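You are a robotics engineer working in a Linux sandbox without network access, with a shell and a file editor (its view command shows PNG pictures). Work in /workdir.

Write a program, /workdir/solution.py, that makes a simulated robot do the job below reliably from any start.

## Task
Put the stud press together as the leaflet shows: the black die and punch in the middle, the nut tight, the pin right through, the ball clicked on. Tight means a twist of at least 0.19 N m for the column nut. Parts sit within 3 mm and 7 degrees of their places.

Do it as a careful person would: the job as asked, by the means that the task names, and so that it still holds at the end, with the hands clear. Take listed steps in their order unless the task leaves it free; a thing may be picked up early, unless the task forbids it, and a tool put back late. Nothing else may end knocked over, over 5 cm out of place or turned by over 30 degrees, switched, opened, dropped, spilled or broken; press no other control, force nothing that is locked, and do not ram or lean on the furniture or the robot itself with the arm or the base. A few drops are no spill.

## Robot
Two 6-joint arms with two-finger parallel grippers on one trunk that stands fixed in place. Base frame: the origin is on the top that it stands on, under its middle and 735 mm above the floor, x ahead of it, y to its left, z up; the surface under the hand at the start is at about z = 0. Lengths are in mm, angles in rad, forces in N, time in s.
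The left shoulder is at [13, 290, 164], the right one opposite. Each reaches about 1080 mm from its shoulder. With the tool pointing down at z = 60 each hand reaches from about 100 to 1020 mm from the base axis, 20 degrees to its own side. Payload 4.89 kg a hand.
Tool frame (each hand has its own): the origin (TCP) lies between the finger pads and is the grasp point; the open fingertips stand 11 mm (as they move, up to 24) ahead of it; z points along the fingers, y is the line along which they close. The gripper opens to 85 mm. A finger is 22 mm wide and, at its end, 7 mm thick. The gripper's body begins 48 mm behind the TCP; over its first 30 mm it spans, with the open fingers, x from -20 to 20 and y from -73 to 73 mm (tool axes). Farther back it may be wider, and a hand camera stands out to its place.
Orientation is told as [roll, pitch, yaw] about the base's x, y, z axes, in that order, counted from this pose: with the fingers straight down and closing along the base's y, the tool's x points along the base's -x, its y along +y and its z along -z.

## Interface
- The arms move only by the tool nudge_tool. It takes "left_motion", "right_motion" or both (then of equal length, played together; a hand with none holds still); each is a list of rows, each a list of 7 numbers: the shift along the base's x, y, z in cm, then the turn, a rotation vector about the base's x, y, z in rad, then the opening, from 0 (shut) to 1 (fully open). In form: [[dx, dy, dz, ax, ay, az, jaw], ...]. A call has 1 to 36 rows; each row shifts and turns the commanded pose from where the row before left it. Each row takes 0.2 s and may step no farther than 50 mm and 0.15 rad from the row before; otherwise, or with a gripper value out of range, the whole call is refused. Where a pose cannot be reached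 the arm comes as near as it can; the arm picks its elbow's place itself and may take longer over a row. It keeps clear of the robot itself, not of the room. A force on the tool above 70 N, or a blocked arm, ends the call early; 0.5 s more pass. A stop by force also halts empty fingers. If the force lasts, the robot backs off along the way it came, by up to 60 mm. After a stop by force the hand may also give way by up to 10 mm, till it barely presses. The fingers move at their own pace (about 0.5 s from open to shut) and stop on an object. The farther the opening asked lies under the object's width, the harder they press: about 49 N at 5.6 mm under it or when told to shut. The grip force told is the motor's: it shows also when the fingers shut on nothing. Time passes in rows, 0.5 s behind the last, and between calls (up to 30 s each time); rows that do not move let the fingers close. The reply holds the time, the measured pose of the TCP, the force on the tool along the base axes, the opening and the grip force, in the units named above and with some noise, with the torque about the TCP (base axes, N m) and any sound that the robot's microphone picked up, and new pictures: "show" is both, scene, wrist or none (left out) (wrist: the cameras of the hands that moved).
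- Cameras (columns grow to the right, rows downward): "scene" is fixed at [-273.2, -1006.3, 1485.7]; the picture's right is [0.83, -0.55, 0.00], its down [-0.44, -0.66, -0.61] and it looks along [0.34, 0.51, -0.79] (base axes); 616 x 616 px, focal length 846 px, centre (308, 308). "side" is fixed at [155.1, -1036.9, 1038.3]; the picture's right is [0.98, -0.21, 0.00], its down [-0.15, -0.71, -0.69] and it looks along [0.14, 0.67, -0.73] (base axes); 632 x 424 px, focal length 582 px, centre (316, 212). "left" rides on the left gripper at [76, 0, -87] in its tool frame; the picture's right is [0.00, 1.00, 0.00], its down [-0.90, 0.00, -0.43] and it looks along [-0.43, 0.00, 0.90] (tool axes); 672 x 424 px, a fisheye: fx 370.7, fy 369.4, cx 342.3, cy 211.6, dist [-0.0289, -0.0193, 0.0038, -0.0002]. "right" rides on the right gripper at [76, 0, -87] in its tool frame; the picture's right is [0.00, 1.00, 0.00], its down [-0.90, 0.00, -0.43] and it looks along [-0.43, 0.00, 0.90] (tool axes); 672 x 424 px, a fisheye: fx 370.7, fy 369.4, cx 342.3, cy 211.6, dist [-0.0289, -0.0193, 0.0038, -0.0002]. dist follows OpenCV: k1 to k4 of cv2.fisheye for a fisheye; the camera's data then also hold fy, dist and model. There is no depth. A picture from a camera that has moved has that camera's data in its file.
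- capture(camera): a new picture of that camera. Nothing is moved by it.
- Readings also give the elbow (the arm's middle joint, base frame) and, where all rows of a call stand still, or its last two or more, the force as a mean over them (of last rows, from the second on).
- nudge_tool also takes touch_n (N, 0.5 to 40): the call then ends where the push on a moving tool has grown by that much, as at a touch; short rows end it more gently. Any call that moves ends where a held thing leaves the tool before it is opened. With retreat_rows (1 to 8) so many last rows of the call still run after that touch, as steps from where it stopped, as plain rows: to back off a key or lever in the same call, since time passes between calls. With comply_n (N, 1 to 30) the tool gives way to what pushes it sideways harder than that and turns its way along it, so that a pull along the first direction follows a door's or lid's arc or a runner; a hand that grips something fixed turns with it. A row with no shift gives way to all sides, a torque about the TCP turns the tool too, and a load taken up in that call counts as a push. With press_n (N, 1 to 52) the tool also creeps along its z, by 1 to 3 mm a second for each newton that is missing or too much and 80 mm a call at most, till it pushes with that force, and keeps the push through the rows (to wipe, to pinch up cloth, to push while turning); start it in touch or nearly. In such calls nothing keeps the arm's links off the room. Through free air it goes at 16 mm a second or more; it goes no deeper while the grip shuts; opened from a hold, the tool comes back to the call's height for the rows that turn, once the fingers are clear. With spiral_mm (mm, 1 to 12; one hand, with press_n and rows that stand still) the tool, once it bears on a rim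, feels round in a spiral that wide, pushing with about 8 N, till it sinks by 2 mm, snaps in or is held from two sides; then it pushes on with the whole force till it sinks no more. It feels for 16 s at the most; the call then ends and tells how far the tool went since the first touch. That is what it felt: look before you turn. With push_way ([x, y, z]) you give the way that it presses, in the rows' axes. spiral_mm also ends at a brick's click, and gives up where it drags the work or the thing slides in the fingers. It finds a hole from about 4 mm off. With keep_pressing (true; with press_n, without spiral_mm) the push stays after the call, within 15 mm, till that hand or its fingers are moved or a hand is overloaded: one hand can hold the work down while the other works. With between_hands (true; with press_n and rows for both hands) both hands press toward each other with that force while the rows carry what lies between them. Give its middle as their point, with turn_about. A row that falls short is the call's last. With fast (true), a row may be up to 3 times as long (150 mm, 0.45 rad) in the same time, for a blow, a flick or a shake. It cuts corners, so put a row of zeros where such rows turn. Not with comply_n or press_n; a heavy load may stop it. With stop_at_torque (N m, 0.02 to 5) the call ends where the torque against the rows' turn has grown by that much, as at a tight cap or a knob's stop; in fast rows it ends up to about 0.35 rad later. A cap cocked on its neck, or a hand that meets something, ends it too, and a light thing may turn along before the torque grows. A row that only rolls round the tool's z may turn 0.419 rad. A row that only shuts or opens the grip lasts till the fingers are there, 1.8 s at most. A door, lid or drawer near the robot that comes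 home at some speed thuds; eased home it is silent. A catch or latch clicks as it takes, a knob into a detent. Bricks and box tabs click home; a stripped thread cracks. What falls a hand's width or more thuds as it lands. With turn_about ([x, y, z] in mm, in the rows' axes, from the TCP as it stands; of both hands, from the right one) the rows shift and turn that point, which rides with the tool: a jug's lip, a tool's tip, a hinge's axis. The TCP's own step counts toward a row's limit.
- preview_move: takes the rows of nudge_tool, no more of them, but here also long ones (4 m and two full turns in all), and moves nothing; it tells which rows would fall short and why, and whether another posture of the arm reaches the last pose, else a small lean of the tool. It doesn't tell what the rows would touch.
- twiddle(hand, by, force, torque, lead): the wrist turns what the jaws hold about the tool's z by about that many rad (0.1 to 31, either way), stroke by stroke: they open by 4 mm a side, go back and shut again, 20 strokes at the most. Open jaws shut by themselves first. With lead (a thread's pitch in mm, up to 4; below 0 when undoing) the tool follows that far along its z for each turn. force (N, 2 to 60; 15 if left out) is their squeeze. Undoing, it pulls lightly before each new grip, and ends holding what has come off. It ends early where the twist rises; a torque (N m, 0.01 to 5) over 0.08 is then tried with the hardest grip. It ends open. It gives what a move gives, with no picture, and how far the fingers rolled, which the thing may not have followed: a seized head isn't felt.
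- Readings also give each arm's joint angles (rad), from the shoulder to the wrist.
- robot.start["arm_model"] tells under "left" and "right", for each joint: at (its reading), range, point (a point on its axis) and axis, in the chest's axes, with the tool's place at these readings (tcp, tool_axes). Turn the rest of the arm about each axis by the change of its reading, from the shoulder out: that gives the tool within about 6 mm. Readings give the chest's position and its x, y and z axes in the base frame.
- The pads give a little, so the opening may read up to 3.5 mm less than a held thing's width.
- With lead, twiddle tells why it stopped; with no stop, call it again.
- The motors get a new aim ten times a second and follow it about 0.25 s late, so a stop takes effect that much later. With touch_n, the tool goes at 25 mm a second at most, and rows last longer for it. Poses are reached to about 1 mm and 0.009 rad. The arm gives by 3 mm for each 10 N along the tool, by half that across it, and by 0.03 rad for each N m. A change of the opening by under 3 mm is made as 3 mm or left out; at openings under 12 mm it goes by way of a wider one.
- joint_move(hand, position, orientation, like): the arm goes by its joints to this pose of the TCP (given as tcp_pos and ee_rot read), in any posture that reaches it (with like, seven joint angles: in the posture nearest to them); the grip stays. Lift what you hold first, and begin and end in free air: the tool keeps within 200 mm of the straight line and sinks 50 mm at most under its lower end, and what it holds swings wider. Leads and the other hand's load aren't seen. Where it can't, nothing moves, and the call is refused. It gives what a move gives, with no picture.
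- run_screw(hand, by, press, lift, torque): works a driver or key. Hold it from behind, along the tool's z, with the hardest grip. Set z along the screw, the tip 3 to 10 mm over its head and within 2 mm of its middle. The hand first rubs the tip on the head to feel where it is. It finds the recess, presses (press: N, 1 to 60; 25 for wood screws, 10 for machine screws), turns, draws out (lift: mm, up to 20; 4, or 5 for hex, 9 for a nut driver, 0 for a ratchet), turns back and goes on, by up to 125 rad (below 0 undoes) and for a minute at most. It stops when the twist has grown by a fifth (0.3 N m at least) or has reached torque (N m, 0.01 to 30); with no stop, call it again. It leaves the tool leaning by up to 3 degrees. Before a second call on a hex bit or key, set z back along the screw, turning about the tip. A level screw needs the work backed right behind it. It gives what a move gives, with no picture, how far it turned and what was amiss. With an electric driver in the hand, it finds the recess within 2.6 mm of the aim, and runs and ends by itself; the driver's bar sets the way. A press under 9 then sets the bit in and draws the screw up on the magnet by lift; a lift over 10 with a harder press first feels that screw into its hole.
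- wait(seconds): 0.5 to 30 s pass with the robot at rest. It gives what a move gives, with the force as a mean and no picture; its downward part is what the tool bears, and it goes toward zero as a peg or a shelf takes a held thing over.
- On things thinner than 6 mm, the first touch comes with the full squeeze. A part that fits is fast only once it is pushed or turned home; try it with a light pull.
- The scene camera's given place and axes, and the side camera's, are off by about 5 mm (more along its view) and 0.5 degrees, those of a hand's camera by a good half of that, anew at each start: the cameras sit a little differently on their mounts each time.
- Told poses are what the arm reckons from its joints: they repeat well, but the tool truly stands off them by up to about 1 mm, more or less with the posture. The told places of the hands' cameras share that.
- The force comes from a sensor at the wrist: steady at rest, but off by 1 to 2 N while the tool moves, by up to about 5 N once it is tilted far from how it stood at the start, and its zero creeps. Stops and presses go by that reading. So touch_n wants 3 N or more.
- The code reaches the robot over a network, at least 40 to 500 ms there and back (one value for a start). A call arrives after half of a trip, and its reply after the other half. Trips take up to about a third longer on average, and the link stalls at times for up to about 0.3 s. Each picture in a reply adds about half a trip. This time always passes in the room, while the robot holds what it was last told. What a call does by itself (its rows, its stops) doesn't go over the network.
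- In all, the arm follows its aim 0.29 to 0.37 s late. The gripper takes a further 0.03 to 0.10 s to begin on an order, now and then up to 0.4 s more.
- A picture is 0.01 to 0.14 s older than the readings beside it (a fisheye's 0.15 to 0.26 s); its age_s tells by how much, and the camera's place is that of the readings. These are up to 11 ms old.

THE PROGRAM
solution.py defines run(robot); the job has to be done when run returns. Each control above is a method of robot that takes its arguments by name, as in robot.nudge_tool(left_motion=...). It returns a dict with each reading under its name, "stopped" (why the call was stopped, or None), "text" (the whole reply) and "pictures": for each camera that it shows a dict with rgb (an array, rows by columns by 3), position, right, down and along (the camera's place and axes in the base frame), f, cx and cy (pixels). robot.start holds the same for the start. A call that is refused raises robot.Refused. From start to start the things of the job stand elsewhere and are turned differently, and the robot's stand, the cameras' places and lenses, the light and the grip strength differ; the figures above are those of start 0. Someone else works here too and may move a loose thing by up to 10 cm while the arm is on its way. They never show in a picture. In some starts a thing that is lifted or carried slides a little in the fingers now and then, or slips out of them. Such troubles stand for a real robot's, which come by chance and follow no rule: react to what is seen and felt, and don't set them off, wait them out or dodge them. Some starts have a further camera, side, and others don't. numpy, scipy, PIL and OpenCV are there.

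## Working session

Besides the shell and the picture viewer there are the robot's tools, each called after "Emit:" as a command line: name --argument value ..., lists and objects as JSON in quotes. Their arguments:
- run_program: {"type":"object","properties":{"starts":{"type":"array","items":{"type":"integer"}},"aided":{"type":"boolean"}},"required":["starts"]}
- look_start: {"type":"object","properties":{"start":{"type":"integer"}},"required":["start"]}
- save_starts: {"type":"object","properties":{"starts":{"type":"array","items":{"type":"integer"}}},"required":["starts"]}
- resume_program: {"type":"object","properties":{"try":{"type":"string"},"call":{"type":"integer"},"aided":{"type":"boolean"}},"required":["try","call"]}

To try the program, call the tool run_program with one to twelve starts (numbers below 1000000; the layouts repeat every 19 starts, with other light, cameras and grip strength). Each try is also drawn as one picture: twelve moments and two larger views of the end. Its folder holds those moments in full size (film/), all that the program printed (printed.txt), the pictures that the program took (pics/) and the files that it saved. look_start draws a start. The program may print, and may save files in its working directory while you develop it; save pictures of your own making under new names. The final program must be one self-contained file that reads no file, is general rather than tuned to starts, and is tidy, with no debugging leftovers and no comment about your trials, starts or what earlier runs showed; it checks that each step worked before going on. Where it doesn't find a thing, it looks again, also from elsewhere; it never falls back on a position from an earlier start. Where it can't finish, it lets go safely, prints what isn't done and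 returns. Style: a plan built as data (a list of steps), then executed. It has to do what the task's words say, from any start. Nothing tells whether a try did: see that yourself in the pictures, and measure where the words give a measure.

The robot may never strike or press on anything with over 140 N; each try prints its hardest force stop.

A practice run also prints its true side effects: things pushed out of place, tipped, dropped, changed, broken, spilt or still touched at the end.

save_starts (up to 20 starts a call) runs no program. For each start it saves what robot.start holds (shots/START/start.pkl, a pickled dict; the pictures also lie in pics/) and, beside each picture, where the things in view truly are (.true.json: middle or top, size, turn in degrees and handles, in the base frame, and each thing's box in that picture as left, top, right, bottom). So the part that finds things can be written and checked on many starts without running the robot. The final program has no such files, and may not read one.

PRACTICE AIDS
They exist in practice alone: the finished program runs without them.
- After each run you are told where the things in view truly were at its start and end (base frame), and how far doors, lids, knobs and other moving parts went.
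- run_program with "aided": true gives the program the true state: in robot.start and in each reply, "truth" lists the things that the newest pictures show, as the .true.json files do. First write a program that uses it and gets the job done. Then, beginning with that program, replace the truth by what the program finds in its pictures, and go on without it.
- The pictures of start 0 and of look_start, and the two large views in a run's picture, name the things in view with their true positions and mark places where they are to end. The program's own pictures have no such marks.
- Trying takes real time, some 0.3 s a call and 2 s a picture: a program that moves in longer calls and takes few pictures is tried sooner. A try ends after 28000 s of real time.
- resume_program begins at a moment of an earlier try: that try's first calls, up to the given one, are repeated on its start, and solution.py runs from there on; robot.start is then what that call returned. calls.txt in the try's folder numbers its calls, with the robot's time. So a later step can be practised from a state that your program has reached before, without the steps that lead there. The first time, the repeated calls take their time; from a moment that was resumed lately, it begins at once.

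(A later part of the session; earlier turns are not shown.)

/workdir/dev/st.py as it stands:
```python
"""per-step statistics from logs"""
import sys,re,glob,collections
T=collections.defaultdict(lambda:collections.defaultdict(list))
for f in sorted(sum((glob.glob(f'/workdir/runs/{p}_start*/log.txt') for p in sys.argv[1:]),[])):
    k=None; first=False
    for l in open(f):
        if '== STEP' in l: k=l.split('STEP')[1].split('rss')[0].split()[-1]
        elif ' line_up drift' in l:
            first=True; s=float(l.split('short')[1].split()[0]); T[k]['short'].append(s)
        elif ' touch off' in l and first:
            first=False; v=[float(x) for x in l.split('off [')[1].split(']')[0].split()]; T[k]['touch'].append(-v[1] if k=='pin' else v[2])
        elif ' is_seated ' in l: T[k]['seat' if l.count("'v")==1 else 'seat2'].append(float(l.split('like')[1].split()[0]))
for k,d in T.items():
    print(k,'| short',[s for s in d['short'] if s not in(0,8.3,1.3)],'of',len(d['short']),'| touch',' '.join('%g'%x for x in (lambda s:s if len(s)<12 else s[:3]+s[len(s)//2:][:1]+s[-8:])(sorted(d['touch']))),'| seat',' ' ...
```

Emit:
run_program --starts '[2,3,4,7,10,12,15,17,18]' --aided true

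```text
start 2: the program ran to its end; ended at 1176 s after 314 calls; force stops 0; side effects: none; picture: runs/020_start2/film.png
truly, at the start (base frame, mm): edge fence middle [89.0, 92.0, 17.0], turned -79.0 degrees; press head middle [364.0, 205.0, 48.0], turned -90.0 degrees; thick washer middle [280.0, 335.0, 23.0], turned -90.0 degrees; stud die middle [194.0, -266.0, 24.0], turned -147.0 degrees; return spring middle [357.0, -450.0, 8.0], turned 177.0 degrees; stud punch middle [305.0, -245.0, 43.0], turned -90.0 degrees; eyelet die middle [190.0, -343.0, 24.0], turned -81.0 degrees; return spring middle [474.0, -94.0, 23.0], turned 61.0 degrees; eyelet punch middle [282.0, -309.0, 43.0], turned -20.0 degrees; stud die middle [185.0, -180.0, 26.0], turned -90.0 degrees; return spring middle [215.0, -72.0, 23.0], turned 138.0 degrees; stud punch middle [279.0, -157.0, 43.0], turned 70.0 degrees; press lever middle [409.0, -219.0, 58.0], turned -90.0 degrees; pivot pin middle [399.0, -344.0, 27.0], turned 24.0 degrees; column nut middle [392.0, 317.0, 19.0], turned 2.0 degrees; handle ball middle [477.0, 330.0, 26.0], turned 149.0 degrees
truly, at the end (base frame, mm): edge fence middle [328.0, -11.0, 46.0], turned -90.0 degrees; press head middle [354.0, -11.0, 123.0], turned -90.0 degrees; thick washer middle [409.0, -10.0, 159.0], turned 52.0 degrees; stud die middle [295.0, 42.0, 44.0], turned 167.0 degrees; return spring middle [295.0, -63.0, 114.0], turned 146.0 degrees; stud punch middle [295.0, 41.0, 106.0], turned -70.0 degrees; eyelet die middle [295.0, -10.0, 44.0], turned -72.0 degrees; return spring middle [295.0, 41.0, 114.0], turned 80.0 degrees; eyelet punch middle [295.0, -11.0, 106.0], turned 11.0 degrees; stud die middle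 [295.0, -62.0, 44.0], turned -92.0 degrees; return spring middle [295.0, -11.0, 114.0], turned 123.0 degrees; stud punch middle [296.0, -63.0, 106.0], turned 86.0 degrees; press lever middle [313.0, -11.0, 184.0], turned -89.0 degrees; pivot pin middle [352.0, -18.0, 147.0], turned 8.0 degrees; column nut middle [408.0, -10.0, 170.0], turned -155.0 degrees; handle ball middle [271.0, -11.0, 231.0], turned 90.0 degrees
Setback: no clear way for the left arm.
Setback: the left arm is in the way.
Setback: no clear way for the left arm.
Setback: the left arm is in the way.
Setback: the hand met something on its way to the spring.
The press is assembled.

start 3: the program ran to its end; ended at 1185 s after 353 calls; force stops 0; side effects: none; picture: runs/020_start3/film.png
truly, at the start (base frame, mm): edge fence middle [189.0, 286.0, 26.0], turned 162.0 degrees; press head middle [414.0, 155.0, 48.0], turned -90.0 degrees; thick washer middle [330.0, 285.0, 23.0], turned -90.0 degrees; stud die middle [243.0, -325.0, 20.0], turned -95.0 degrees; return spring middle [422.0, -492.0, 12.0], turned 75.0 degrees; stud punch middle [355.0, -295.0, 43.0], turned -90.0 degrees; eyelet die middle [269.0, -379.0, 24.0], turned 102.0 degrees; return spring middle [508.0, -412.0, 23.0], turned 152.0 degrees; eyelet punch middle [314.0, -339.0, 43.0], turned 176.0 degrees; stud die middle [257.0, -159.0, 24.0], turned 81.0 degrees; return spring middle [210.0, -65.0, 23.0], turned -132.0 degrees; stud punch middle [355.0, -230.0, 43.0], turned -90.0 degrees; press lever middle [467.0, -270.0, 58.0], turned -90.0 degrees; pivot pin middle [449.0, -394.0, 27.0], turned 24.0 degrees; column nut middle [463.0, 383.0, 8.0], turned 26.0 degrees; handle ball middle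 [519.0, 350.0, 26.0], turned -112.0 degrees
truly, at the end (base frame, mm): edge fence middle [378.0, -60.0, 46.0], turned 90.0 degrees; press head middle [404.0, -60.0, 123.0], turned -90.0 degrees; thick washer middle [459.0, -60.0, 159.0], turned -134.0 degrees; stud die middle [345.0, -112.0, 44.0], turned 146.0 degrees; return spring middle [346.0, -7.0, 114.0], turned -145.0 degrees; stud punch middle [346.0, -111.0, 106.0], turned -75.0 degrees; eyelet die middle [346.0, -60.0, 44.0], turned 132.0 degrees; return spring middle [346.0, -60.0, 114.0], turned -157.0 degrees; eyelet punch middle [346.0, -59.0, 106.0], turned -154.0 degrees; stud die middle [345.0, -8.0, 44.0], turned 81.0 degrees; return spring middle [346.0, -111.0, 114.0], turned -160.0 degrees; stud punch middle [346.0, -7.0, 106.0], turned -61.0 degrees; press lever middle [364.0, -59.0, 185.0], turned -90.0 degrees; pivot pin middle [402.0, -67.0, 147.0], turned 7.0 degrees; column nut middle [458.0, -60.0, 170.0], turned -63.0 degrees; handle ball middle [322.0, -59.0, 232.0], turned -172.0 degrees
Setback: the right arm is in the way.
Setback: the right arm is in the way.
Setback: the right arm is in the way.
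Setback: the right arm is in the way.
Setback: the right arm is in the way.
Setback: the right arm is in the way.
Setback: the brass die cannot be fitted as it is held.
Setback: the right arm did not get where it was sent (stopped in row 25 (right hand): the arm was blocked; the commanded pose is now the measured one).
Setback: the left arm did not get where it was sent (out of reach).
Not in place: black punch.

start 4: the program ran to its end; ended at 1098 s after 343 calls; force stops 0; side effects: none; picture: runs/020_start4/film.png
truly, at the start (base frame, mm): edge fence middle [156.0, 181.0, 17.0], turned -118.0 degrees; press head middle [414.0, 205.0, 48.0], turned -90.0 degrees; thick washer middle [330.0, 335.0, 23.0], turned -90.0 degrees; stud die middle [235.0, -245.0, 26.0], turned -90.0 degrees; return spring middle [289.0, -152.0, 23.0], turned 14.0 degrees; stud punch middle [355.0, -245.0, 43.0], turned -90.0 degrees; eyelet die middle [331.0, -329.0, 24.0], turned -77.0 degrees; return spring middle [525.0, -414.0, 23.0], turned -115.0 degrees; eyelet punch middle [385.0, -335.0, 43.0], turned -142.0 degrees; stud die middle [235.0, -180.0, 26.0], turned -90.0 degrees; return spring middle [446.0, -439.0, 12.0], turned 65.0 degrees; stud punch middle [355.0, -180.0, 43.0], turned -90.0 degrees; press lever middle [559.0, -316.0, 53.0], turned -165.0 degrees; pivot pin middle [450.0, -344.0, 27.0], turned 24.0 degrees; column nut middle [429.0, 423.0, 10.0], turned 161.0 degrees; handle ball middle [591.0, 290.0, 15.0], turned -5.0 degrees
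truly, at the end (base frame, mm): edge fence middle [378.0, -10.0, 46.0], turned -90.0 degrees; press head middle [404.0, -10.0, 123.0], turned -90.0 degrees; thick washer middle [459.0, -10.0, 159.0], turned -122.0 degrees; stud die middle [345.0, 42.0, 44.0], turned -80.0 degrees; return spring middle [346.0, -62.0, 114.0], turned 0.0 degrees; stud punch middle [346.0, 42.0, 106.0], turned -59.0 degrees; eyelet die middle [345.0, -10.0, 44.0], turned -37.0 degrees; return spring middle [346.0, 41.0, 114.0], turned -54.0 degrees; eyelet punch middle [346.0, -10.0, 106.0], turned -95.0 degrees; stud die middle [345.0, -62.0, 44.0], turned -104.0 degrees; return spring middle [346.0, -10.0, 114.0], turned -174.0 degrees; stud punch middle [346.0, -62.0, 106.0], turned -90.0 degrees; press lever middle [364.0, -9.0, 185.0], turned -90.0 degrees; pivot pin middle [402.0, -17.0, 147.0], turned 8.0 degrees; column nut middle [458.0, -10.0, 170.0], turned 76.0 degrees; handle ball middle [322.0, -9.0, 232.0], turned -82.0 degrees
Setback: the ball cannot be fitted as it is held.
The press is assembled.

start 7: the program ran to its end; ended at 1289 s after 344 calls; force stops 0; side effects: none; picture: runs/020_start7/film.png
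truly, at the start (base frame, mm): edge fence middle [111.0, 69.0, 7.0], turned -85.0 degrees; press head middle [400.0, 186.0, 48.0], turned 85.0 degrees; thick washer middle [280.0, 335.0, 23.0], turned -90.0 degrees; stud die middle [210.0, -228.0, 20.0], turned 158.0 degrees; return spring middle [447.0, -378.0, 23.0], turned -135.0 degrees; stud punch middle [305.0, -245.0, 43.0], turned -90.0 degrees; eyelet die middle [142.0, -265.0, 13.0], turned -134.0 degrees; return spring middle [135.0, -55.0, 8.0], turned -91.0 degrees; eyelet punch middle [321.0, -282.0, 43.0], turned 79.0 degrees; stud die middle [147.0, -128.0, 13.0], turned -160.0 degrees; return spring middle [469.0, 22.0, 23.0], turned -159.0 degrees; stud punch middle [232.0, -92.0, 43.0], turned -154.0 degrees; press lever middle [417.0, -220.0, 58.0], turned -90.0 degrees; pivot pin middle [400.0, -344.0, 27.0], turned 24.0 degrees; column nut middle [346.0, 359.0, 19.0], turned 89.0 degrees; handle ball middle [465.0, 353.0, 26.0], turned -2.0 degrees
truly, at the end (base frame, mm): edge fence middle [328.0, -9.0, 46.0], turned -90.0 degrees; press head middle [354.0, -10.0, 123.0], turned -90.0 degrees; thick washer middle [409.0, -10.0, 159.0], turned -113.0 degrees; stud die middle [296.0, -62.0, 44.0], turned -152.0 degrees; return spring middle [296.0, 43.0, 114.0], turned -76.0 degrees; stud punch middle [296.0, 43.0, 106.0], turned -60.0 degrees; eyelet die middle [296.0, -10.0, 44.0], turned -172.0 degrees; return spring middle [296.0, -10.0, 114.0], turned 159.0 degrees; eyelet punch middle [296.0, -10.0, 106.0], turned 109.0 degrees; stud die middle [296.0, 42.0, 44.0], turned -177.0 degrees; return spring middle [296.0, -61.0, 114.0], turned 128.0 degrees; stud punch middle [296.0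, -61.0, 106.0], turned -155.0 degrees; press lever middle [313.0, -10.0, 184.0], turned -89.0 degrees; pivot pin middle [351.0, -17.0, 147.0], turned 8.0 degrees; column nut middle [408.0, -10.0, 170.0], turned -65.0 degrees; handle ball middle [271.0, -10.0, 231.0], turned -60.0 degrees
The press is assembled.

start 10: the program ran to its end; ended at 1385 s after 373 calls; force stops 0; side effects: none; picture: runs/020_start10/film.png
truly, at the start (base frame, mm): edge fence middle [208.0, 57.0, 28.0], turned -79.0 degrees; press head middle [395.0, 154.0, 48.0], turned -31.0 degrees; thick washer middle [280.0, 285.0, 23.0], turned -90.0 degrees; stud die middle [185.0, -295.0, 26.0], turned -90.0 degrees; return spring middle [470.0, -98.0, 23.0], turned 146.0 degrees; stud punch middle [305.0, -295.0, 43.0], turned -90.0 degrees; eyelet die middle [258.0, -323.0, 24.0], turned 115.0 degrees; return spring middle [380.0, -452.0, 23.0], turned -20.0 degrees; eyelet punch middle [342.0, -338.0, 43.0], turned -96.0 degrees; stud die middle [185.0, -230.0, 26.0], turned -90.0 degrees; return spring middle [313.0, -490.0, 12.0], turned -26.0 degrees; stud punch middle [305.0, -230.0, 43.0], turned -90.0 degrees; press lever middle [417.0, -270.0, 58.0], turned -90.0 degrees; pivot pin middle [399.0, -394.0, 27.0], turned 24.0 degrees; column nut middle [391.0, 371.0, 10.0], turned 16.0 degrees; handle ball middle [562.0, 359.0, 15.0], turned -87.0 degrees
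truly, at the end (base frame, mm): edge fence middle [328.0, -60.0, 46.0], turned -90.0 degrees; press head middle [354.0, -60.0, 123.0], turned -90.0 degrees; thick washer middle [409.0, -60.0, 159.0], turned -150.0 degrees; stud die middle [295.0, -8.0, 44.0], turned -107.0 degrees; return spring middle [295.0, -111.0, 114.0], turned 176.0 degrees; stud punch middle [296.0, -7.0, 106.0], turned -60.0 degrees; eyelet die middle [295.0, -60.0, 44.0], turned 146.0 degrees; return spring middle [295.0, -59.0, 114.0], turned 23.0 degrees; eyelet punch middle [296.0, -59.0, 106.0], turned -51.0 degrees; stud die middle [295.0, -112.0, 44.0], turned -109.0 degrees; return spring middle [296.0, -6.0, 114.0], turned 126.0 degrees; stud punch middle [295.0, -111.0, 106.0], turned -60.0 degrees; press lever middle [314.0, -59.0, 184.0], turned -90.0 degrees; pivot pin middle [352.0, -67.0, 147.0], turned 8.0 degrees; column nut middle [408.0, -60.0, 170.0], turned -85.0 degrees; handle ball middle [272.0, -59.0, 232.0], turned -143.0 degrees
Setback: the lever has left the fingers.
Setback: the ball has left the fingers.
The press is assembled.

start 12: the program ran to its end; ended at 1034 s after 310 calls; force stops 0; side effects: none; picture: runs/020_start12/film.png
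truly, at the start (base frame, mm): edge fence middle [182.0, 242.0, 25.0], turned 134.0 degrees; press head middle [368.0, 202.0, 48.0], turned -162.0 degrees; thick washer middle [330.0, 335.0, 23.0], turned -90.0 degrees; stud die middle [251.0, -226.0, 24.0], turned -3.0 degrees; return spring middle [411.0, -315.0, 23.0], turned 134.0 degrees; stud punch middle [334.0, -241.0, 43.0], turned 129.0 degrees; eyelet die middle [193.0, -305.0, 13.0], turned -84.0 degrees; return spring middle [433.0, -450.0, 8.0], turned 178.0 degrees; eyelet punch middle [344.0, -342.0, 43.0], turned 13.0 degrees; stud die middle [216.0, -140.0, 24.0], turned -60.0 degrees; return spring middle [220.0, -390.0, 23.0], turned 63.0 degrees; stud punch middle [283.0, -113.0, 43.0], turned -5.0 degrees; press lever middle [557.0, -336.0, 53.0], turned 82.0 degrees; pivot pin middle [449.0, -344.0, 27.0], turned 24.0 degrees; column nut middle [386.0, 389.0, 19.0], turned -129.0 degrees; handle ball middle [499.0, 369.0, 26.0], turned -94.0 degrees
truly, at the end (base frame, mm): edge fence middle [378.0, -9.0, 46.0], turned 90.0 degrees; press head middle [404.0, -10.0, 123.0], turned -90.0 degrees; thick washer middle [459.0, -10.0, 159.0], turned -139.0 degrees; stud die middle [345.0, -61.0, 44.0], turned -4.0 degrees; return spring middle [345.0, -10.0, 114.0], turned 158.0 degrees; stud punch middle [346.0, -62.0, 106.0], turned 141.0 degrees; eyelet die middle [345.0, -10.0, 44.0], turned 120.0 degrees; return spring middle [345.0, -62.0, 114.0], turned 98.0 degrees; eyelet punch middle [346.0, -11.0, 106.0], turned 59.0 degrees; stud die middle [345.0, 42.0, 44.0], turned -63.0 degrees; return spring middle [345.0, 42.0, 114.0], turned 108.0 degrees; stud punch middle [346.0, 42.0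, 106.0], turned -5.0 degrees; press lever middle [363.0, -10.0, 184.0], turned -90.0 degrees; pivot pin middle [401.0, -18.0, 147.0], turned 8.0 degrees; column nut middle [458.0, -10.0, 170.0], turned 64.0 degrees; handle ball middle [321.0, -9.0, 231.0], turned -154.0 degrees
The press is assembled.

start 15: the program ran to its end; ended at 1430 s after 352 calls; force stops 0; side effects: none; picture: runs/020_start15/film.png
truly, at the start (base frame, mm): edge fence middle [103.0, 111.0, 23.0], turned -41.0 degrees; press head middle [364.0, 255.0, 48.0], turned -90.0 degrees; thick washer middle [280.0, 385.0, 23.0], turned -90.0 degrees; stud die middle [185.0, -195.0, 26.0], turned -90.0 degrees; return spring middle [157.0, -108.0, 23.0], turned 47.0 degrees; stud punch middle [305.0, -195.0, 43.0], turned -90.0 degrees; eyelet die middle [142.0, -217.0, 13.0], turned -167.0 degrees; return spring middle [507.0, -340.0, 8.0], turned -88.0 degrees; eyelet punch middle [293.0, -235.0, 43.0], turned 119.0 degrees; stud die middle [221.0, -57.0, 24.0], turned 87.0 degrees; return spring middle [441.0, -300.0, 23.0], turned -15.0 degrees; stud punch middle [305.0, -130.0, 43.0], turned -90.0 degrees; press lever middle [398.0, -171.0, 58.0], turned -98.0 degrees; pivot pin middle [399.0, -294.0, 27.0], turned 24.0 degrees; column nut middle [388.0, 425.0, 19.0], turned 42.0 degrees; handle ball middle [473.0, 430.0, 26.0], turned 178.0 degrees
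truly, at the end (base frame, mm): edge fence middle [328.0, 39.0, 46.0], turned -90.0 degrees; press head middle [354.0, 40.0, 123.0], turned -90.0 degrees; thick washer middle [409.0, 40.0, 159.0], turned -139.0 degrees; stud die middle [295.0, -12.0, 44.0], turned -99.0 degrees; return spring middle [295.0, 91.0, 114.0], turned 9.0 degrees; stud punch middle [296.0, -12.0, 106.0], turned -73.0 degrees; eyelet die middle [295.0, 40.0, 44.0], turned -180.0 degrees; return spring middle [296.0, -13.0, 114.0], turned 143.0 degrees; eyelet punch middle [295.0, 39.0, 106.0], turned 137.0 degrees; stud die middle [295.0, 92.0, 44.0], turned 77.0 degrees; return spring middle [295.0, 39.0, 114.0], turned 21.0 degrees; stud punch middle [296.0, 92.0, 106.0], turned -74.0 degrees; press lever middle [314.0, 40.0, 184.0], turned -90.0 degrees; pivot pin middle [352.0, 33.0, 147.0], turned 8.0 degrees; column nut middle [408.0, 40.0, 170.0], turned -125.0 degrees; handle ball middle [272.0, 40.0, 231.0], turned 118.0 degrees
Not in place: black punch.

start 17: the program ran to its end; ended at 1100 s after 296 calls; force stops 0; side effects: none; picture: runs/020_start17/film.png
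truly, at the start (base frame, mm): edge fence middle [237.0, 159.0, 28.0], turned -56.0 degrees; press head middle [379.0, 214.0, 48.0], turned -91.0 degrees; thick washer middle [330.0, 335.0, 23.0], turned -90.0 degrees; stud die middle [235.0, -245.0, 26.0], turned -90.0 degrees; return spring middle [404.0, -401.0, 23.0], turned -128.0 degrees; stud punch middle [355.0, -245.0, 43.0], turned -90.0 degrees; eyelet die middle [191.0, -336.0, 13.0], turned -113.0 degrees; return spring middle [266.0, -337.0, 23.0], turned -52.0 degrees; eyelet punch middle [321.0, -304.0, 43.0], turned -120.0 degrees; stud die middle [281.0, -126.0, 24.0], turned 13.0 degrees; return spring middle [237.0, -38.0, 23.0], turned -111.0 degrees; stud punch middle [369.0, -205.0, 43.0], turned 160.0 degrees; press lever middle [467.0, -220.0, 58.0], turned -90.0 degrees; pivot pin middle [450.0, -344.0, 27.0], turned 24.0 degrees; column nut middle [413.0, 360.0, 19.0], turned -176.0 degrees; handle ball middle [551.0, 363.0, 17.0], turned 40.0 degrees
truly, at the end (base frame, mm): edge fence middle [378.0, -9.0, 46.0], turned -90.0 degrees; press head middle [404.0, -10.0, 123.0], turned -90.0 degrees; thick washer middle [459.0, -10.0, 159.0], turned -135.0 degrees; stud die middle [345.0, -62.0, 44.0], turned -90.0 degrees; return spring middle [346.0, -62.0, 114.0], turned -93.0 degrees; stud punch middle [346.0, 42.0, 106.0], turned -59.0 degrees; eyelet die middle [345.0, -10.0, 44.0], turned -97.0 degrees; return spring middle [346.0, 42.0, 114.0], turned -8.0 degrees; eyelet punch middle [346.0, -10.0, 106.0], turned -91.0 degrees; stud die middle [346.0, 42.0, 44.0], turned 6.0 degrees; return spring middle [346.0, -10.0, 114.0], turned -124.0 degrees; stud punch middle [346.0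, -62.0, 106.0], turned 175.0 degrees; press lever middle [364.0, -10.0, 184.0], turned -90.0 degrees; pivot pin middle [402.0, -17.0, 147.0], turned 8.0 degrees; column nut middle [458.0, -10.0, 170.0], turned 13.0 degrees; handle ball middle [322.0, -10.0, 232.0], turned -25.0 degrees
The press is assembled.

start 18: the program ran to its end; ended at 1198 s after 308 calls; force stops 0; side effects: none; picture: runs/020_start18/film.png
truly, at the start (base frame, mm): edge fence middle [176.0, 104.0, 7.0], turned 98.0 degrees; press head middle [439.0, 212.0, 48.0], turned -65.0 degrees; thick washer middle [330.0, 335.0, 23.0], turned -90.0 degrees; stud die middle [235.0, -245.0, 26.0], turned -90.0 degrees; return spring middle [238.0, -147.0, 23.0], turned -91.0 degrees; stud punch middle [355.0, -245.0, 43.0], turned -90.0 degrees; eyelet die middle [262.0, -317.0, 24.0], turned 44.0 degrees; return spring middle [183.0, -341.0, 8.0], turned -91.0 degrees; eyelet punch middle [344.0, -340.0, 43.0], turned 127.0 degrees; stud die middle [236.0, -94.0, 24.0], turned 69.0 degrees; return spring middle [288.0, -139.0, 23.0], turned -23.0 degrees; stud punch middle [347.0, -141.0, 43.0], turned -41.0 degrees; press lever middle [464.0, -200.0, 58.0], turned 25.0 degrees; pivot pin middle [449.0, -344.0, 27.0], turned 24.0 degrees; column nut middle [413.0, 373.0, 19.0], turned -141.0 degrees; handle ball middle [521.0, 433.0, 16.0], turned -51.0 degrees
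truly, at the end (base frame, mm): edge fence middle [378.0, -10.0, 46.0], turned -90.0 degrees; press head middle [404.0, -10.0, 123.0], turned -90.0 degrees; thick washer middle [459.0, -10.0, 159.0], turned -127.0 degrees; stud die middle [345.0, 42.0, 44.0], turned -74.0 degrees; return spring middle [345.0, 42.0, 114.0], turned -96.0 degrees; stud punch middle [346.0, 42.0, 106.0], turned -60.0 degrees; eyelet die middle [345.0, -10.0, 44.0], turned 58.0 degrees; return spring middle [346.0, -62.0, 114.0], turned 36.0 degrees; eyelet punch middle [346.0, -10.0, 106.0], turned 176.0 degrees; stud die middle [345.0, -62.0, 44.0], turned 50.0 degrees; return spring middle [345.0, -10.0, 114.0], turned -23.0 degrees; stud punch middle [346.0, -62.0, 106.0], turned -47.0 degrees; press lever middle [364.0, -10.0, 184.0], turned -90.0 degrees; pivot pin middle [402.0, -17.0, 147.0], turned 8.0 degrees; column nut middle [458.0, -10.0, 170.0], turned 58.0 degrees; handle ball middle [322.0, -10.0, 231.0], turned 178.0 degrees
The press is assembled.
```

```bash
cd /workdir; python3 dev/st.py 020; for s in 2 3 4 7 10 12 15 17 18; do echo "--- $s"; grep -c . runs/020_start$s/log.txt; grep -n "!!\|STOP\|False\|put_down\|hand_over\|heard" runs/020_start$s/log.txt | grep -v "heard snap" | cut -c1-150 | head -30; done
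```

```text
die | short [] of 27 | touch -1.4 -0.9 -0.6 0.2 0.5 0.5 0.5 0.6 0.6 1.1 14 14.6 | seat 66 69 70 70 71 72 73 73 74 | 2nd 
fence | short [] of 10 | touch 0.3 0.4 0.4 0.9 1 1.1 1.2 1.7 7.7 15.4 | seat 37 77 84 85 86 87 87 88 89 | 2nd 16
head | short [] of 9 | touch -1.3 -0.8 -0.7 -0.6 -0.5 -0.4 -0.4 -0.3 -0.2 | seat 55 61 67 68 68 68 69 69 69 | 2nd 
washer | short [2.0, 2.0, 2.0, 2.0, 2.0, 2.0, 2.0, 2.0, 2.0] of 9 | touch -0.3 -0.1 -0.1 -0 0.1 0.4 0.6 3.3 18.7 | seat 83 86 86 86 87 88 89 89 90 | 2nd 
nut | short [] of 9 | touch -0.7 -0.7 -0.6 -0.5 -0.4 -0.4 -0.4 -0.2 -0.2 | seat 56 59 61 65 71 71 71 71 73 | 2nd 
spring | short [] of 28 | touch -2.6 -0.8 -0.5 0.1 2.4 3.3 3.8 3.9 4.5 4.5 4.8 5.1 | seat 33 67 76 78 86 88 89 89 90 | 2nd 8 92 97
punch | short [] of 54 | touch -0.8 -0.7 -0.6 0 0.2 0.2 0.4 0.4 1 27 50.9 51.6 | seat 0 75 75 79 79 80 81 81 82 | 2nd 90
lever | short [] of 9 | touch -0.1 0 -0 0.2 0.2 0.2 0.4 0.5 0.6 | seat 0 67 68 68 71 71 75 75 75 | 2nd 84
pin | short [] of 9 | touch -1.2 -1 -0.7 -0.6 -0.1 -0.1 0.7 41.3 41.8 | seat 0 70 72 72 72 75 78 78 82 | 2nd 64
ball | short [] of 9 | touch -1 -0.6 -0.6 -0.3 -0 0.1 0.3 11.6 12.4 | seat 0 0 0 0 0 0 0 0 0 | 2nd 28 44 54 56 60 61 64 65
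--- 2
227
39:  241 #72 !! pick_up no clear way for the left arm
42:  261 #75 !! pick_up the left arm is in the way
45:  285 #78 !! pick_up no clear way for the left arm
48:  308 #81 !! pick_up the left arm is in the way
122:  784 #187 !! reach_in the hand met something on its way to the spring
123:  784 #187 !! pick_up the hand met something on its way to the spring
212: 1136 #305 is_seated brass die False ['v131'] like 0.09 off [0.7 0.2 -0.2] drift [0.8 -0.2 -0.3 1.6] cpu0.2
214: 1145 #307 is_seated black die False ['v131'] like 0.00 off [0.9 -0.7 -1.3] drift [0.8 -0.2 -0.3 1.6] cpu0.2
221: 1158 #310 is_seated black punch False ['v131'] like 0.34 off [0.6 0.4 -0.0] drift [0.7 -1.0 -0.5 4.0] cpu0.2
--- 3
247
26:  186 #56 !! pick_up the right arm is in the way
29:  198 #59 !! pick_up the right arm is in the way
32:  209 #62 !! pick_up the right arm is in the way
35:  221 #65 !! pick_up the right arm is in the way
38:  233 #68 !! pick_up the right arm is in the way
41:  245 #71 !! pick_up the right arm is in the way
47:  283 #83 put_down [314.8 -430.5 90.4] cpu0.1
48:  283 #83 !! hand_over the brass die cannot be fitted as it is held
49:  283 #83 !! make_ready the brass die cannot be fitted as it is held
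57:  335 #100 hand_over left width 21.60 [327.6 40.4 188.5] 42 cpu2.7
188:  952 #272 is_seated brass punch False ['v114'] like 0.00 off [0.3 52.1 0.3] drift [0.1 0.0 0.1 -0.6] cpu0.2
217: 1080 #318     STOP stopped in row 25 (right hand): the arm was blocked; the commanded pose is now the measured one  _m
218: 1086 #318 !! inspect_ball the right arm did not get where it was sent (stopped in row 25 (right hand): the arm was blocked; th
219: 1086 #318 !! make_ready the right arm did not get where it was sent (stopped in row 25 (right hand): the arm was blocked; th
231: 1140 #343 is_seated brass die False ['v142'] like 0.00 off [0.0 0.0 0.0] drift [1.7 0.8 -0.1 -2.6] cpu0.2
238: 1149 #345 is_seated brass punch False ['v142'] like 0.00 off [0.0 0.0 0.0] drift [1.6 1.5 -0.1 -3.4] cpu0.2
240: 1161 #347 is_seated black punch False ['v142'] like 0.35 off [0.6 0.1 -0.2] drift [1.6 1.5 -0.1 -3.4] cpu0.3
241: 1170 #349 is_seated black punch False ['v147', 'v148'] like 0.29 off [0.2 -0.2 -0.3] drift [1.4 1.7 -0.2 -4.5] cpu0.5
245: 1170 #349 is_seated ball False ['v142'] like 0.00 off [0.0 0.0 0.0] drift [2.7 1.8 -0.1 -4.9] cpu0.1
--- 4
225
190:  951 #293 hand_over right width 30.70 [448.0 -200.8 165.0] 83 cpu0.8
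193:  996 #307 put_down [434.1 180.4 92.4] cpu0.1
194:  996 #307 !! hand_over the ball cannot be fitted as it is held
195:  996 #307 !! make_ready the ball cannot be fitted as it is held
212: 1078 #338 is_seated brass die False ['v132'] like 0.00 off [0.0 0.0 0.0] drift [1.1 -1.9 0.3 9.0] cpu0.2
--- 7
232
46:  314 #91 hand_over right width 14.30 [391.5 130.1 172.6] 47 cpu0.8
111:  772 #185 hand_over left width 16.90 [332.5 -133.3 188.5] 40 cpu4.3
125:  832 #207 is_seated spring False ['v080'] like 0.33 off [0.6 0.3 1.1] drift [-0.0 -0.5 0.2 1.1] cpu0.3
126:  846 #210 is_seated spring False ['v081', 'v082'] like 0.08 off [0.8 2.1 0.0] drift [1.4 -1.6 -0.1 1.1] cpu0.6
217: 1246 #335 is_seated brass die False ['v133'] like 0.00 off [0.0 0.0 0.0] drift [1.1 -1.1 0.1 2.4] cpu0.2
219: 1255 #337 is_seated black die False ['v133'] like 0.45 off [-0.9 -0.4 0.1] drift [1.1 -1.1 0.1 2.4] cpu0.2
226: 1269 #340 is_seated black punch False ['v133'] like 0.23 off [0.1 -0.4 -1.2] drift [1.0 -1.0 -0.2 -1.3] cpu0.3
--- 10
241
166:  943 #240 !! pick_up the lever has left the fingers
197: 1126 #299 hand_over right width 30.40 [344.1 152.6 173.7] 37 cpu0.4
199: 1147 #305 inspect_ball False [2.0 -67.0 -75.0] cpu0.6
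202: 1171 #314 hand_over left width 30.80 [438.4 -147.3 252.6] 64 cpu0.4
205: 1198 #324     heard thud
206: 1198 #324     STOP stopped in row 10 (left hand): the held thing left the tool; the commanded pose is now the measured one  _m
207: 1201 #324 !! line_up the ball has left the fingers
208: 1201 #324 !! fit_in the ball has left the fingers
225: 1334 #363 is_seated brass die False ['v144'] like 0.03 off [0.1 -0.1 -0.3] drift [1.0 -1.3 -0.1 2.9] cpu0.2
227: 1344 #365 is_seated black die False ['v144'] like 0.00 off [0.3 -0.7 -1.1] drift [1.0 -1.3 -0.1 2.9] cpu0.2
234: 1358 #367 is_seated black punch False ['v144'] like 0.00 off [0.3 0.1 -0.2] drift [1.3 -0.9 -0.3 -7.0] cpu0.3
239: 1370 #369 is_seated ball False ['v144'] like 0.00 off [0.0 0.0 0.0] drift [2.6 -1.1 -0.4 -2.4] cpu0.1
--- 12
212
97:  614 #160 is_seated spring False ['v066'] like 0.76 off [-0.1 0.1 0.0] drift [0.2 0.2 0.2 -0.7] cpu0.3
198:  998 #302 is_seated brass die False ['v122'] like 0.00 off [0.0 0.0 0.0] drift [-1.5 -1.7 0.4 3.0] cpu0.2
206: 1010 #305 is_seated black punch False ['v122'] like 0.46 off [0.1 0.1 -0.6] drift [-0.9 -0.9 -0.0 -4.0] cpu0.2
--- 15
230
49:  494 #103 is_seated fence False ['v063'] like 0.37 off [0.5 0.7 1.5] drift [0.3 0.1 0.1 0.3] cpu0.2
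50:  502 #105 is_seated fence False ['v064', 'v065'] like 0.16 off [1.5 -0.4 0.5] drift [0.5 -0.9 0.1 0.8] cpu0.4
159: 1118 #257 is_seated black punch False ['v117'] like 0.00 off [-0.6 0.3 27.7] drift [-0.1 -0.4 0.1 1.5] cpu0.3
196: 1277 #308 is_seated pin False ['v137'] like 0.00 off [49.7 -327.4 -116.0] drift [-0.1 0.6 -0.5 -1.7] cpu0.3
217: 1390 #343 is_seated brass die False ['v151'] like 0.10 off [-0.5 0.0 0.3] drift [0.6 -0.4 -0.2 1.2] cpu0.2
223: 1400 #345 is_seated black punch False ['v151'] like 0.44 off [0.0 -0.1 0.2] drift [0.5 -0.4 -0.2 2.4] cpu0.3
224: 1413 #348 is_seated black punch False ['v154', 'v155'] like 0.44 off [-0.4 0.1 -1.8] drift [0.7 -1.0 0.2 7.1] cpu0.5
228: 1413 #348 is_seated ball False ['v151'] like 0.00 off [0.0 0.0 0.0] drift [1.5 0.2 -0.5 -8.6] cpu0.1
--- 17
210
195: 1053 #286 is_seated brass die False ['v120'] like 0.00 off [0.0 0.0 0.0] drift [0.3 -0.2 -0.2 -0.6] cpu0.2
200: 1066 #289 is_seated head False ['v120'] like 0.47 off [0.6 0.6 -0.1] drift [-0.2 0.1 -0.1 8.4] cpu0.2
204: 1081 #292 is_seated black punch False ['v120'] like 0.40 off [0.2 0.1 -0.5] drift [0.5 0.7 -0.0 0.1] cpu0.2
--- 18
213
44:  301 #84 hand_over right width 14.00 [292.6 -42.6 154.9] 55 cpu0.8
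119:  803 #191 is_seated spring False ['v077'] like 0.67 off [0.9 -0.7 -1.1] drift [0.3 0.1 -0.2 -3.0] cpu0.3
199: 1157 #300 is_seated brass die False ['v123'] like 0.00 off [0.0 0.0 0.0] drift [0.5 0.1 -0.7 -2.6] cpu0.2
207: 1171 #303 is_seated black punch False ['v123'] like 0.45 off [0.3 -0.2 -0.4] drift [1.4 -0.6 -0.1 -0.8] cpu0.3
```

```bash
cd /workdir && sed -n 1,70p runs/020_start3/log.txt | grep -v "  like" | cut -c1-190 | sed -n '2,3p;18,64p'; echo; sed -n 36,58p runs/020_start2/log.txt | cut -c1-170
```

```text
   67 #24 survey ball[518 349 25]/0 spring[422 -492 12]/2 fence[188 285 25]/7 spring[509 -412 23]/2 bdie[269 -379 24]/3 bpunch[314 -339 43]/1 spring[210 -65 25]/1 nut[462 382 8]/4 lever[468 
   67 #24 == STEP 0 brass die rss 294
  162 #48 line_up drift [0.3 -0.2 0.2 0.8] short 0.00 lean 15 yaw 0.78 cpu0.5
  168 #51     touch off [-0.0 -0.2 1.1] F [-0.6 0.5 0.1] w 21.90 stopped in row 11 (right hand): the force on the tool change 
  171 #53 is_seated black die True ['v032'] like 0.88 off [0.4 0.0 0.9] drift [0.1 -0.1 0.3 0.6] cpu0.2
  171 #53 == STEP 2 brass die rss 294
  182 #55 examine brass die ['v033', 'v034'] [243.2 -323.6 20.6] moved 0.43 tilt 65 [0.79] cpu1.0
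  182 #55 choose_pick left lean 22 w 21.20 cost 1.45 mid [-0.1 -0.0 29.4] rel 45 cpu1.4
  186 #56 !! pick_up the right arm is in the way
  194 #58 examine brass die ['v035', 'v036'] [243.4 -323.7 20.6] moved 0.28 tilt 65 [0.79] cpu1.0
  194 #58 choose_pick left lean 22 w 21.20 cost 1.45 mid [-0.1 -0.0 29.4] rel 45 cpu1.3
  198 #59 !! pick_up the right arm is in the way
  206 #61 examine brass die ['v037', 'v038'] [243.2 -323.6 20.7] moved 0.24 tilt 66 [0.8] cpu1.1
  206 #61 choose_pick left lean 21 w 21.20 cost 1.45 mid [-0.1 -0.0 29.4] rel 45 cpu1.1
  209 #62 !! pick_up the right arm is in the way
  218 #64 examine brass die ['v039', 'v040'] [243.2 -323.7 20.8] moved 0.11 tilt 66 [0.78] cpu1.0
  218 #64 choose_pick left lean 21 w 21.20 cost 1.45 mid [-0.1 -0.0 29.4] rel 45 cpu1.3
  221 #65 !! pick_up the right arm is in the way
  230 #67 examine brass die ['v041', 'v042'] [243.2 -323.5 20.8] moved 0.20 tilt 66 [0.77] cpu1.0
  230 #67 choose_pick left lean 22 w 21.20 cost 1.45 mid [-0.1 -0.0 29.4] rel 45 cpu1.5
  233 #68 !! pick_up the right arm is in the way
  242 #70 examine brass die ['v043', 'v044'] [243.1 -323.6 20.7] moved 0.13 tilt 66 [0.79] cpu1.1
  242 #70 choose_pick left lean 22 w 21.20 cost 1.45 mid [-0.1 -0.0 29.4] rel 45 cpu1.5
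  245 #71 !! pick_up the right arm is in the way
  254 #73 examine brass die ['v045', 'v046'] [243.0 -323.4 20.9] moved 0.26 tilt 68 [0.75] cpu1.2
  254 #73 choose_pick right lean 16 w 21.20 cost 0.80 mid [-7.0 -0.0 24.4] rel 75 cpu5.0
  267 #77 reach_in corr [0.1 -0.2 0.2] miss [-0.2 0.0 -0.6]  cpu0.0
  271 #79 pick_up width 21.90 F [-0.5 1.5 -1.4] cpu0.1
  283 #83 put_down [314.8 -430.5 90.4] cpu0.1
  283 #83 !! hand_over the brass die cannot be fitted as it is held
  283 #83 !! make_ready the brass die cannot be fitted as it is held
  292 #85 examine brass die ['v048', 'v049'] [318.2 -428.3 22.2] moved 4.62 tilt 90 [0.79] cpu1.2
  292 #85 choose_pick right lean 2 w 8 cost 1.22 mid [14.8 -0.0 18.8] rel 90 cpu7.3
  309 #89 reach_in corr [0.3 -0.0 -0.2] miss [-0.3 -0.4 0.5]  cpu0.0
  313 #91 pick_up width 9.70 F [0.0 0.5 -1.4] cpu0.1
  329 #96 reach_in corr [-1.5 -0.7 -0.9] miss [-0.1 -0.1 -0.1]  cpu0.0
  335 #100 hand_over left width 21.60 [327.6 40.4 188.5] 42 cpu2.7
  341 #102 measure_hold v052 d [1.3 -0.6 -0.3] rot -0.06 sup 0.80 cpu0.2
  341 #102 line_up drift [-2.0 -0.8 0.2 4.0] short 0.00 lean 0 yaw -0.78 cpu0.5
  346 #104     touch off [-0.2 0.0 -0.5] F [0.3 0.1 1.3] w 21.60 stopped in row 12 (left hand): the force on the tool changed 
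  349 #106 is_seated brass die True ['v053'] like 0.80 off [0.1 0.2 0.4] drift [-0.1 -0.1 0.2 -0.9] cpu0.2
  349 #106 == STEP 3 fence rss 294
  356 #108 is_seated brass die True ['v054'] like 0.87 off [0.4 1.0 -0.5] drift [2.2 0.7 0.1 -4.2] cpu0.2
  356 #108 is_seated black die True ['v054'] like 0.94 off [0.3 0.5 -0.1] drift [2.2 0.7 0.1 -4.2] cpu0.2
  356 #108 is_seated brass die True ['v054'] like 0.92 off [-0.5 -0.2 0.3] drift [2.2 0.7 0.1 -4.2] cpu0.2
  365 #110 examine fence ['v055', 'v056'] [188.5 285.1 26.3] moved 1.20 tilt 6 [0.86] cpu2.1
  365 #110 choose_pick left lean 24 w 14 cost 0.42 mid [19.9 0.0 29.4] rel 30 cpu0.6
  377 #114 reach_in corr [-0.9 0.4 0.2] miss [-0.0 -0.7 -0.1]  cpu0.0
  382 #116 pick_up width 14.00 F [1.3 1.2 -0.7] cpu0.1

  224 #68 is_seated brass die True ['v038'] like 0.93 off [0.2 0.6 0.0] drift [-0.3 -0.3 -0.2 1.4] cpu0.2
  237 #71 examine fence ['v039', 'v040'] [88.5 91.9 17.2] moved 2.01 tilt 0 [0.9] cpu1.8
  237 #71 choose_pick left lean 15 w 14 cost 0.42 mid [-26.5 0.0 10.2] rel 15 cpu1.1
  241 #72 !! pick_up no clear way for the left arm
  250 #74 examine fence ['v041', 'v042'] [88.5 91.8 17.1] moved 0.17 tilt 0 [0.91] cpu7.2
  250 #74 choose_pick right lean 15 w 14 cost 0.42 mid [-23.8 0.0 23.6] rel 15 cpu2.9
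  261 #75 !! pick_up the left arm is in the way
  268 #77 examine fence ['v043', 'v044'] [88.3 92.0 17.1] moved 0.27 tilt 0 [0.91] cpu7.6
  268 #77 choose_pick left lean 15 w 14 cost 0.42 mid [-26.5 0.0 10.2] rel 15 cpu8.2
  285 #78 !! pick_up no clear way for the left arm
  293 #80 examine fence ['v045', 'v046'] [88.2 91.8 17.2] moved 0.17 tilt 0 [0.92] cpu6.1
  293 #80 choose_pick right lean 15 w 14 cost 0.42 mid [-23.8 0.0 23.6] rel 15 cpu8.4
  308 #81 !! pick_up the left arm is in the way
  316 #83 examine fence ['v047', 'v048'] [88.3 92.0 17.2] moved 0.20 tilt 0 [0.91] cpu7.4
  316 #83 choose_pick left lean 15 w 14 cost 0.92 mid [-33.5 0.0 17.2] rel 15 cpu9.7
  339 #85     like 0.92
  343 #87 reach_in corr [-0.2 0.6 -0.0] miss [0.1 -0.4 0.3]  cpu0.0
  348 #89 pick_up width 14.00 F [0.1 0.5 -1.2] cpu0.1
  351 #90 measure_hold v050 d [0.6 -0.2 0.1] rot 0.08 sup 0.75 cpu0.2
  351 #90 line_up drift [-0.7 0.2 0.5 4.5] short 0.00 lean 15 yaw -1.57 cpu0.4
  357 #92     touch off [-0.4 -0.0 0.3] F [0.4 0.3 0.1] w 14.00 stopped in row 14 (left hand): the force on the tool changed 
  360 #94 is_seated fence True ['v051'] like 0.93 off [-0.2 -0.5 1.3] drift [-0.1 0.1 0.4 0.5] cpu0.2
  360 #94 == STEP 4 head rss 298
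```

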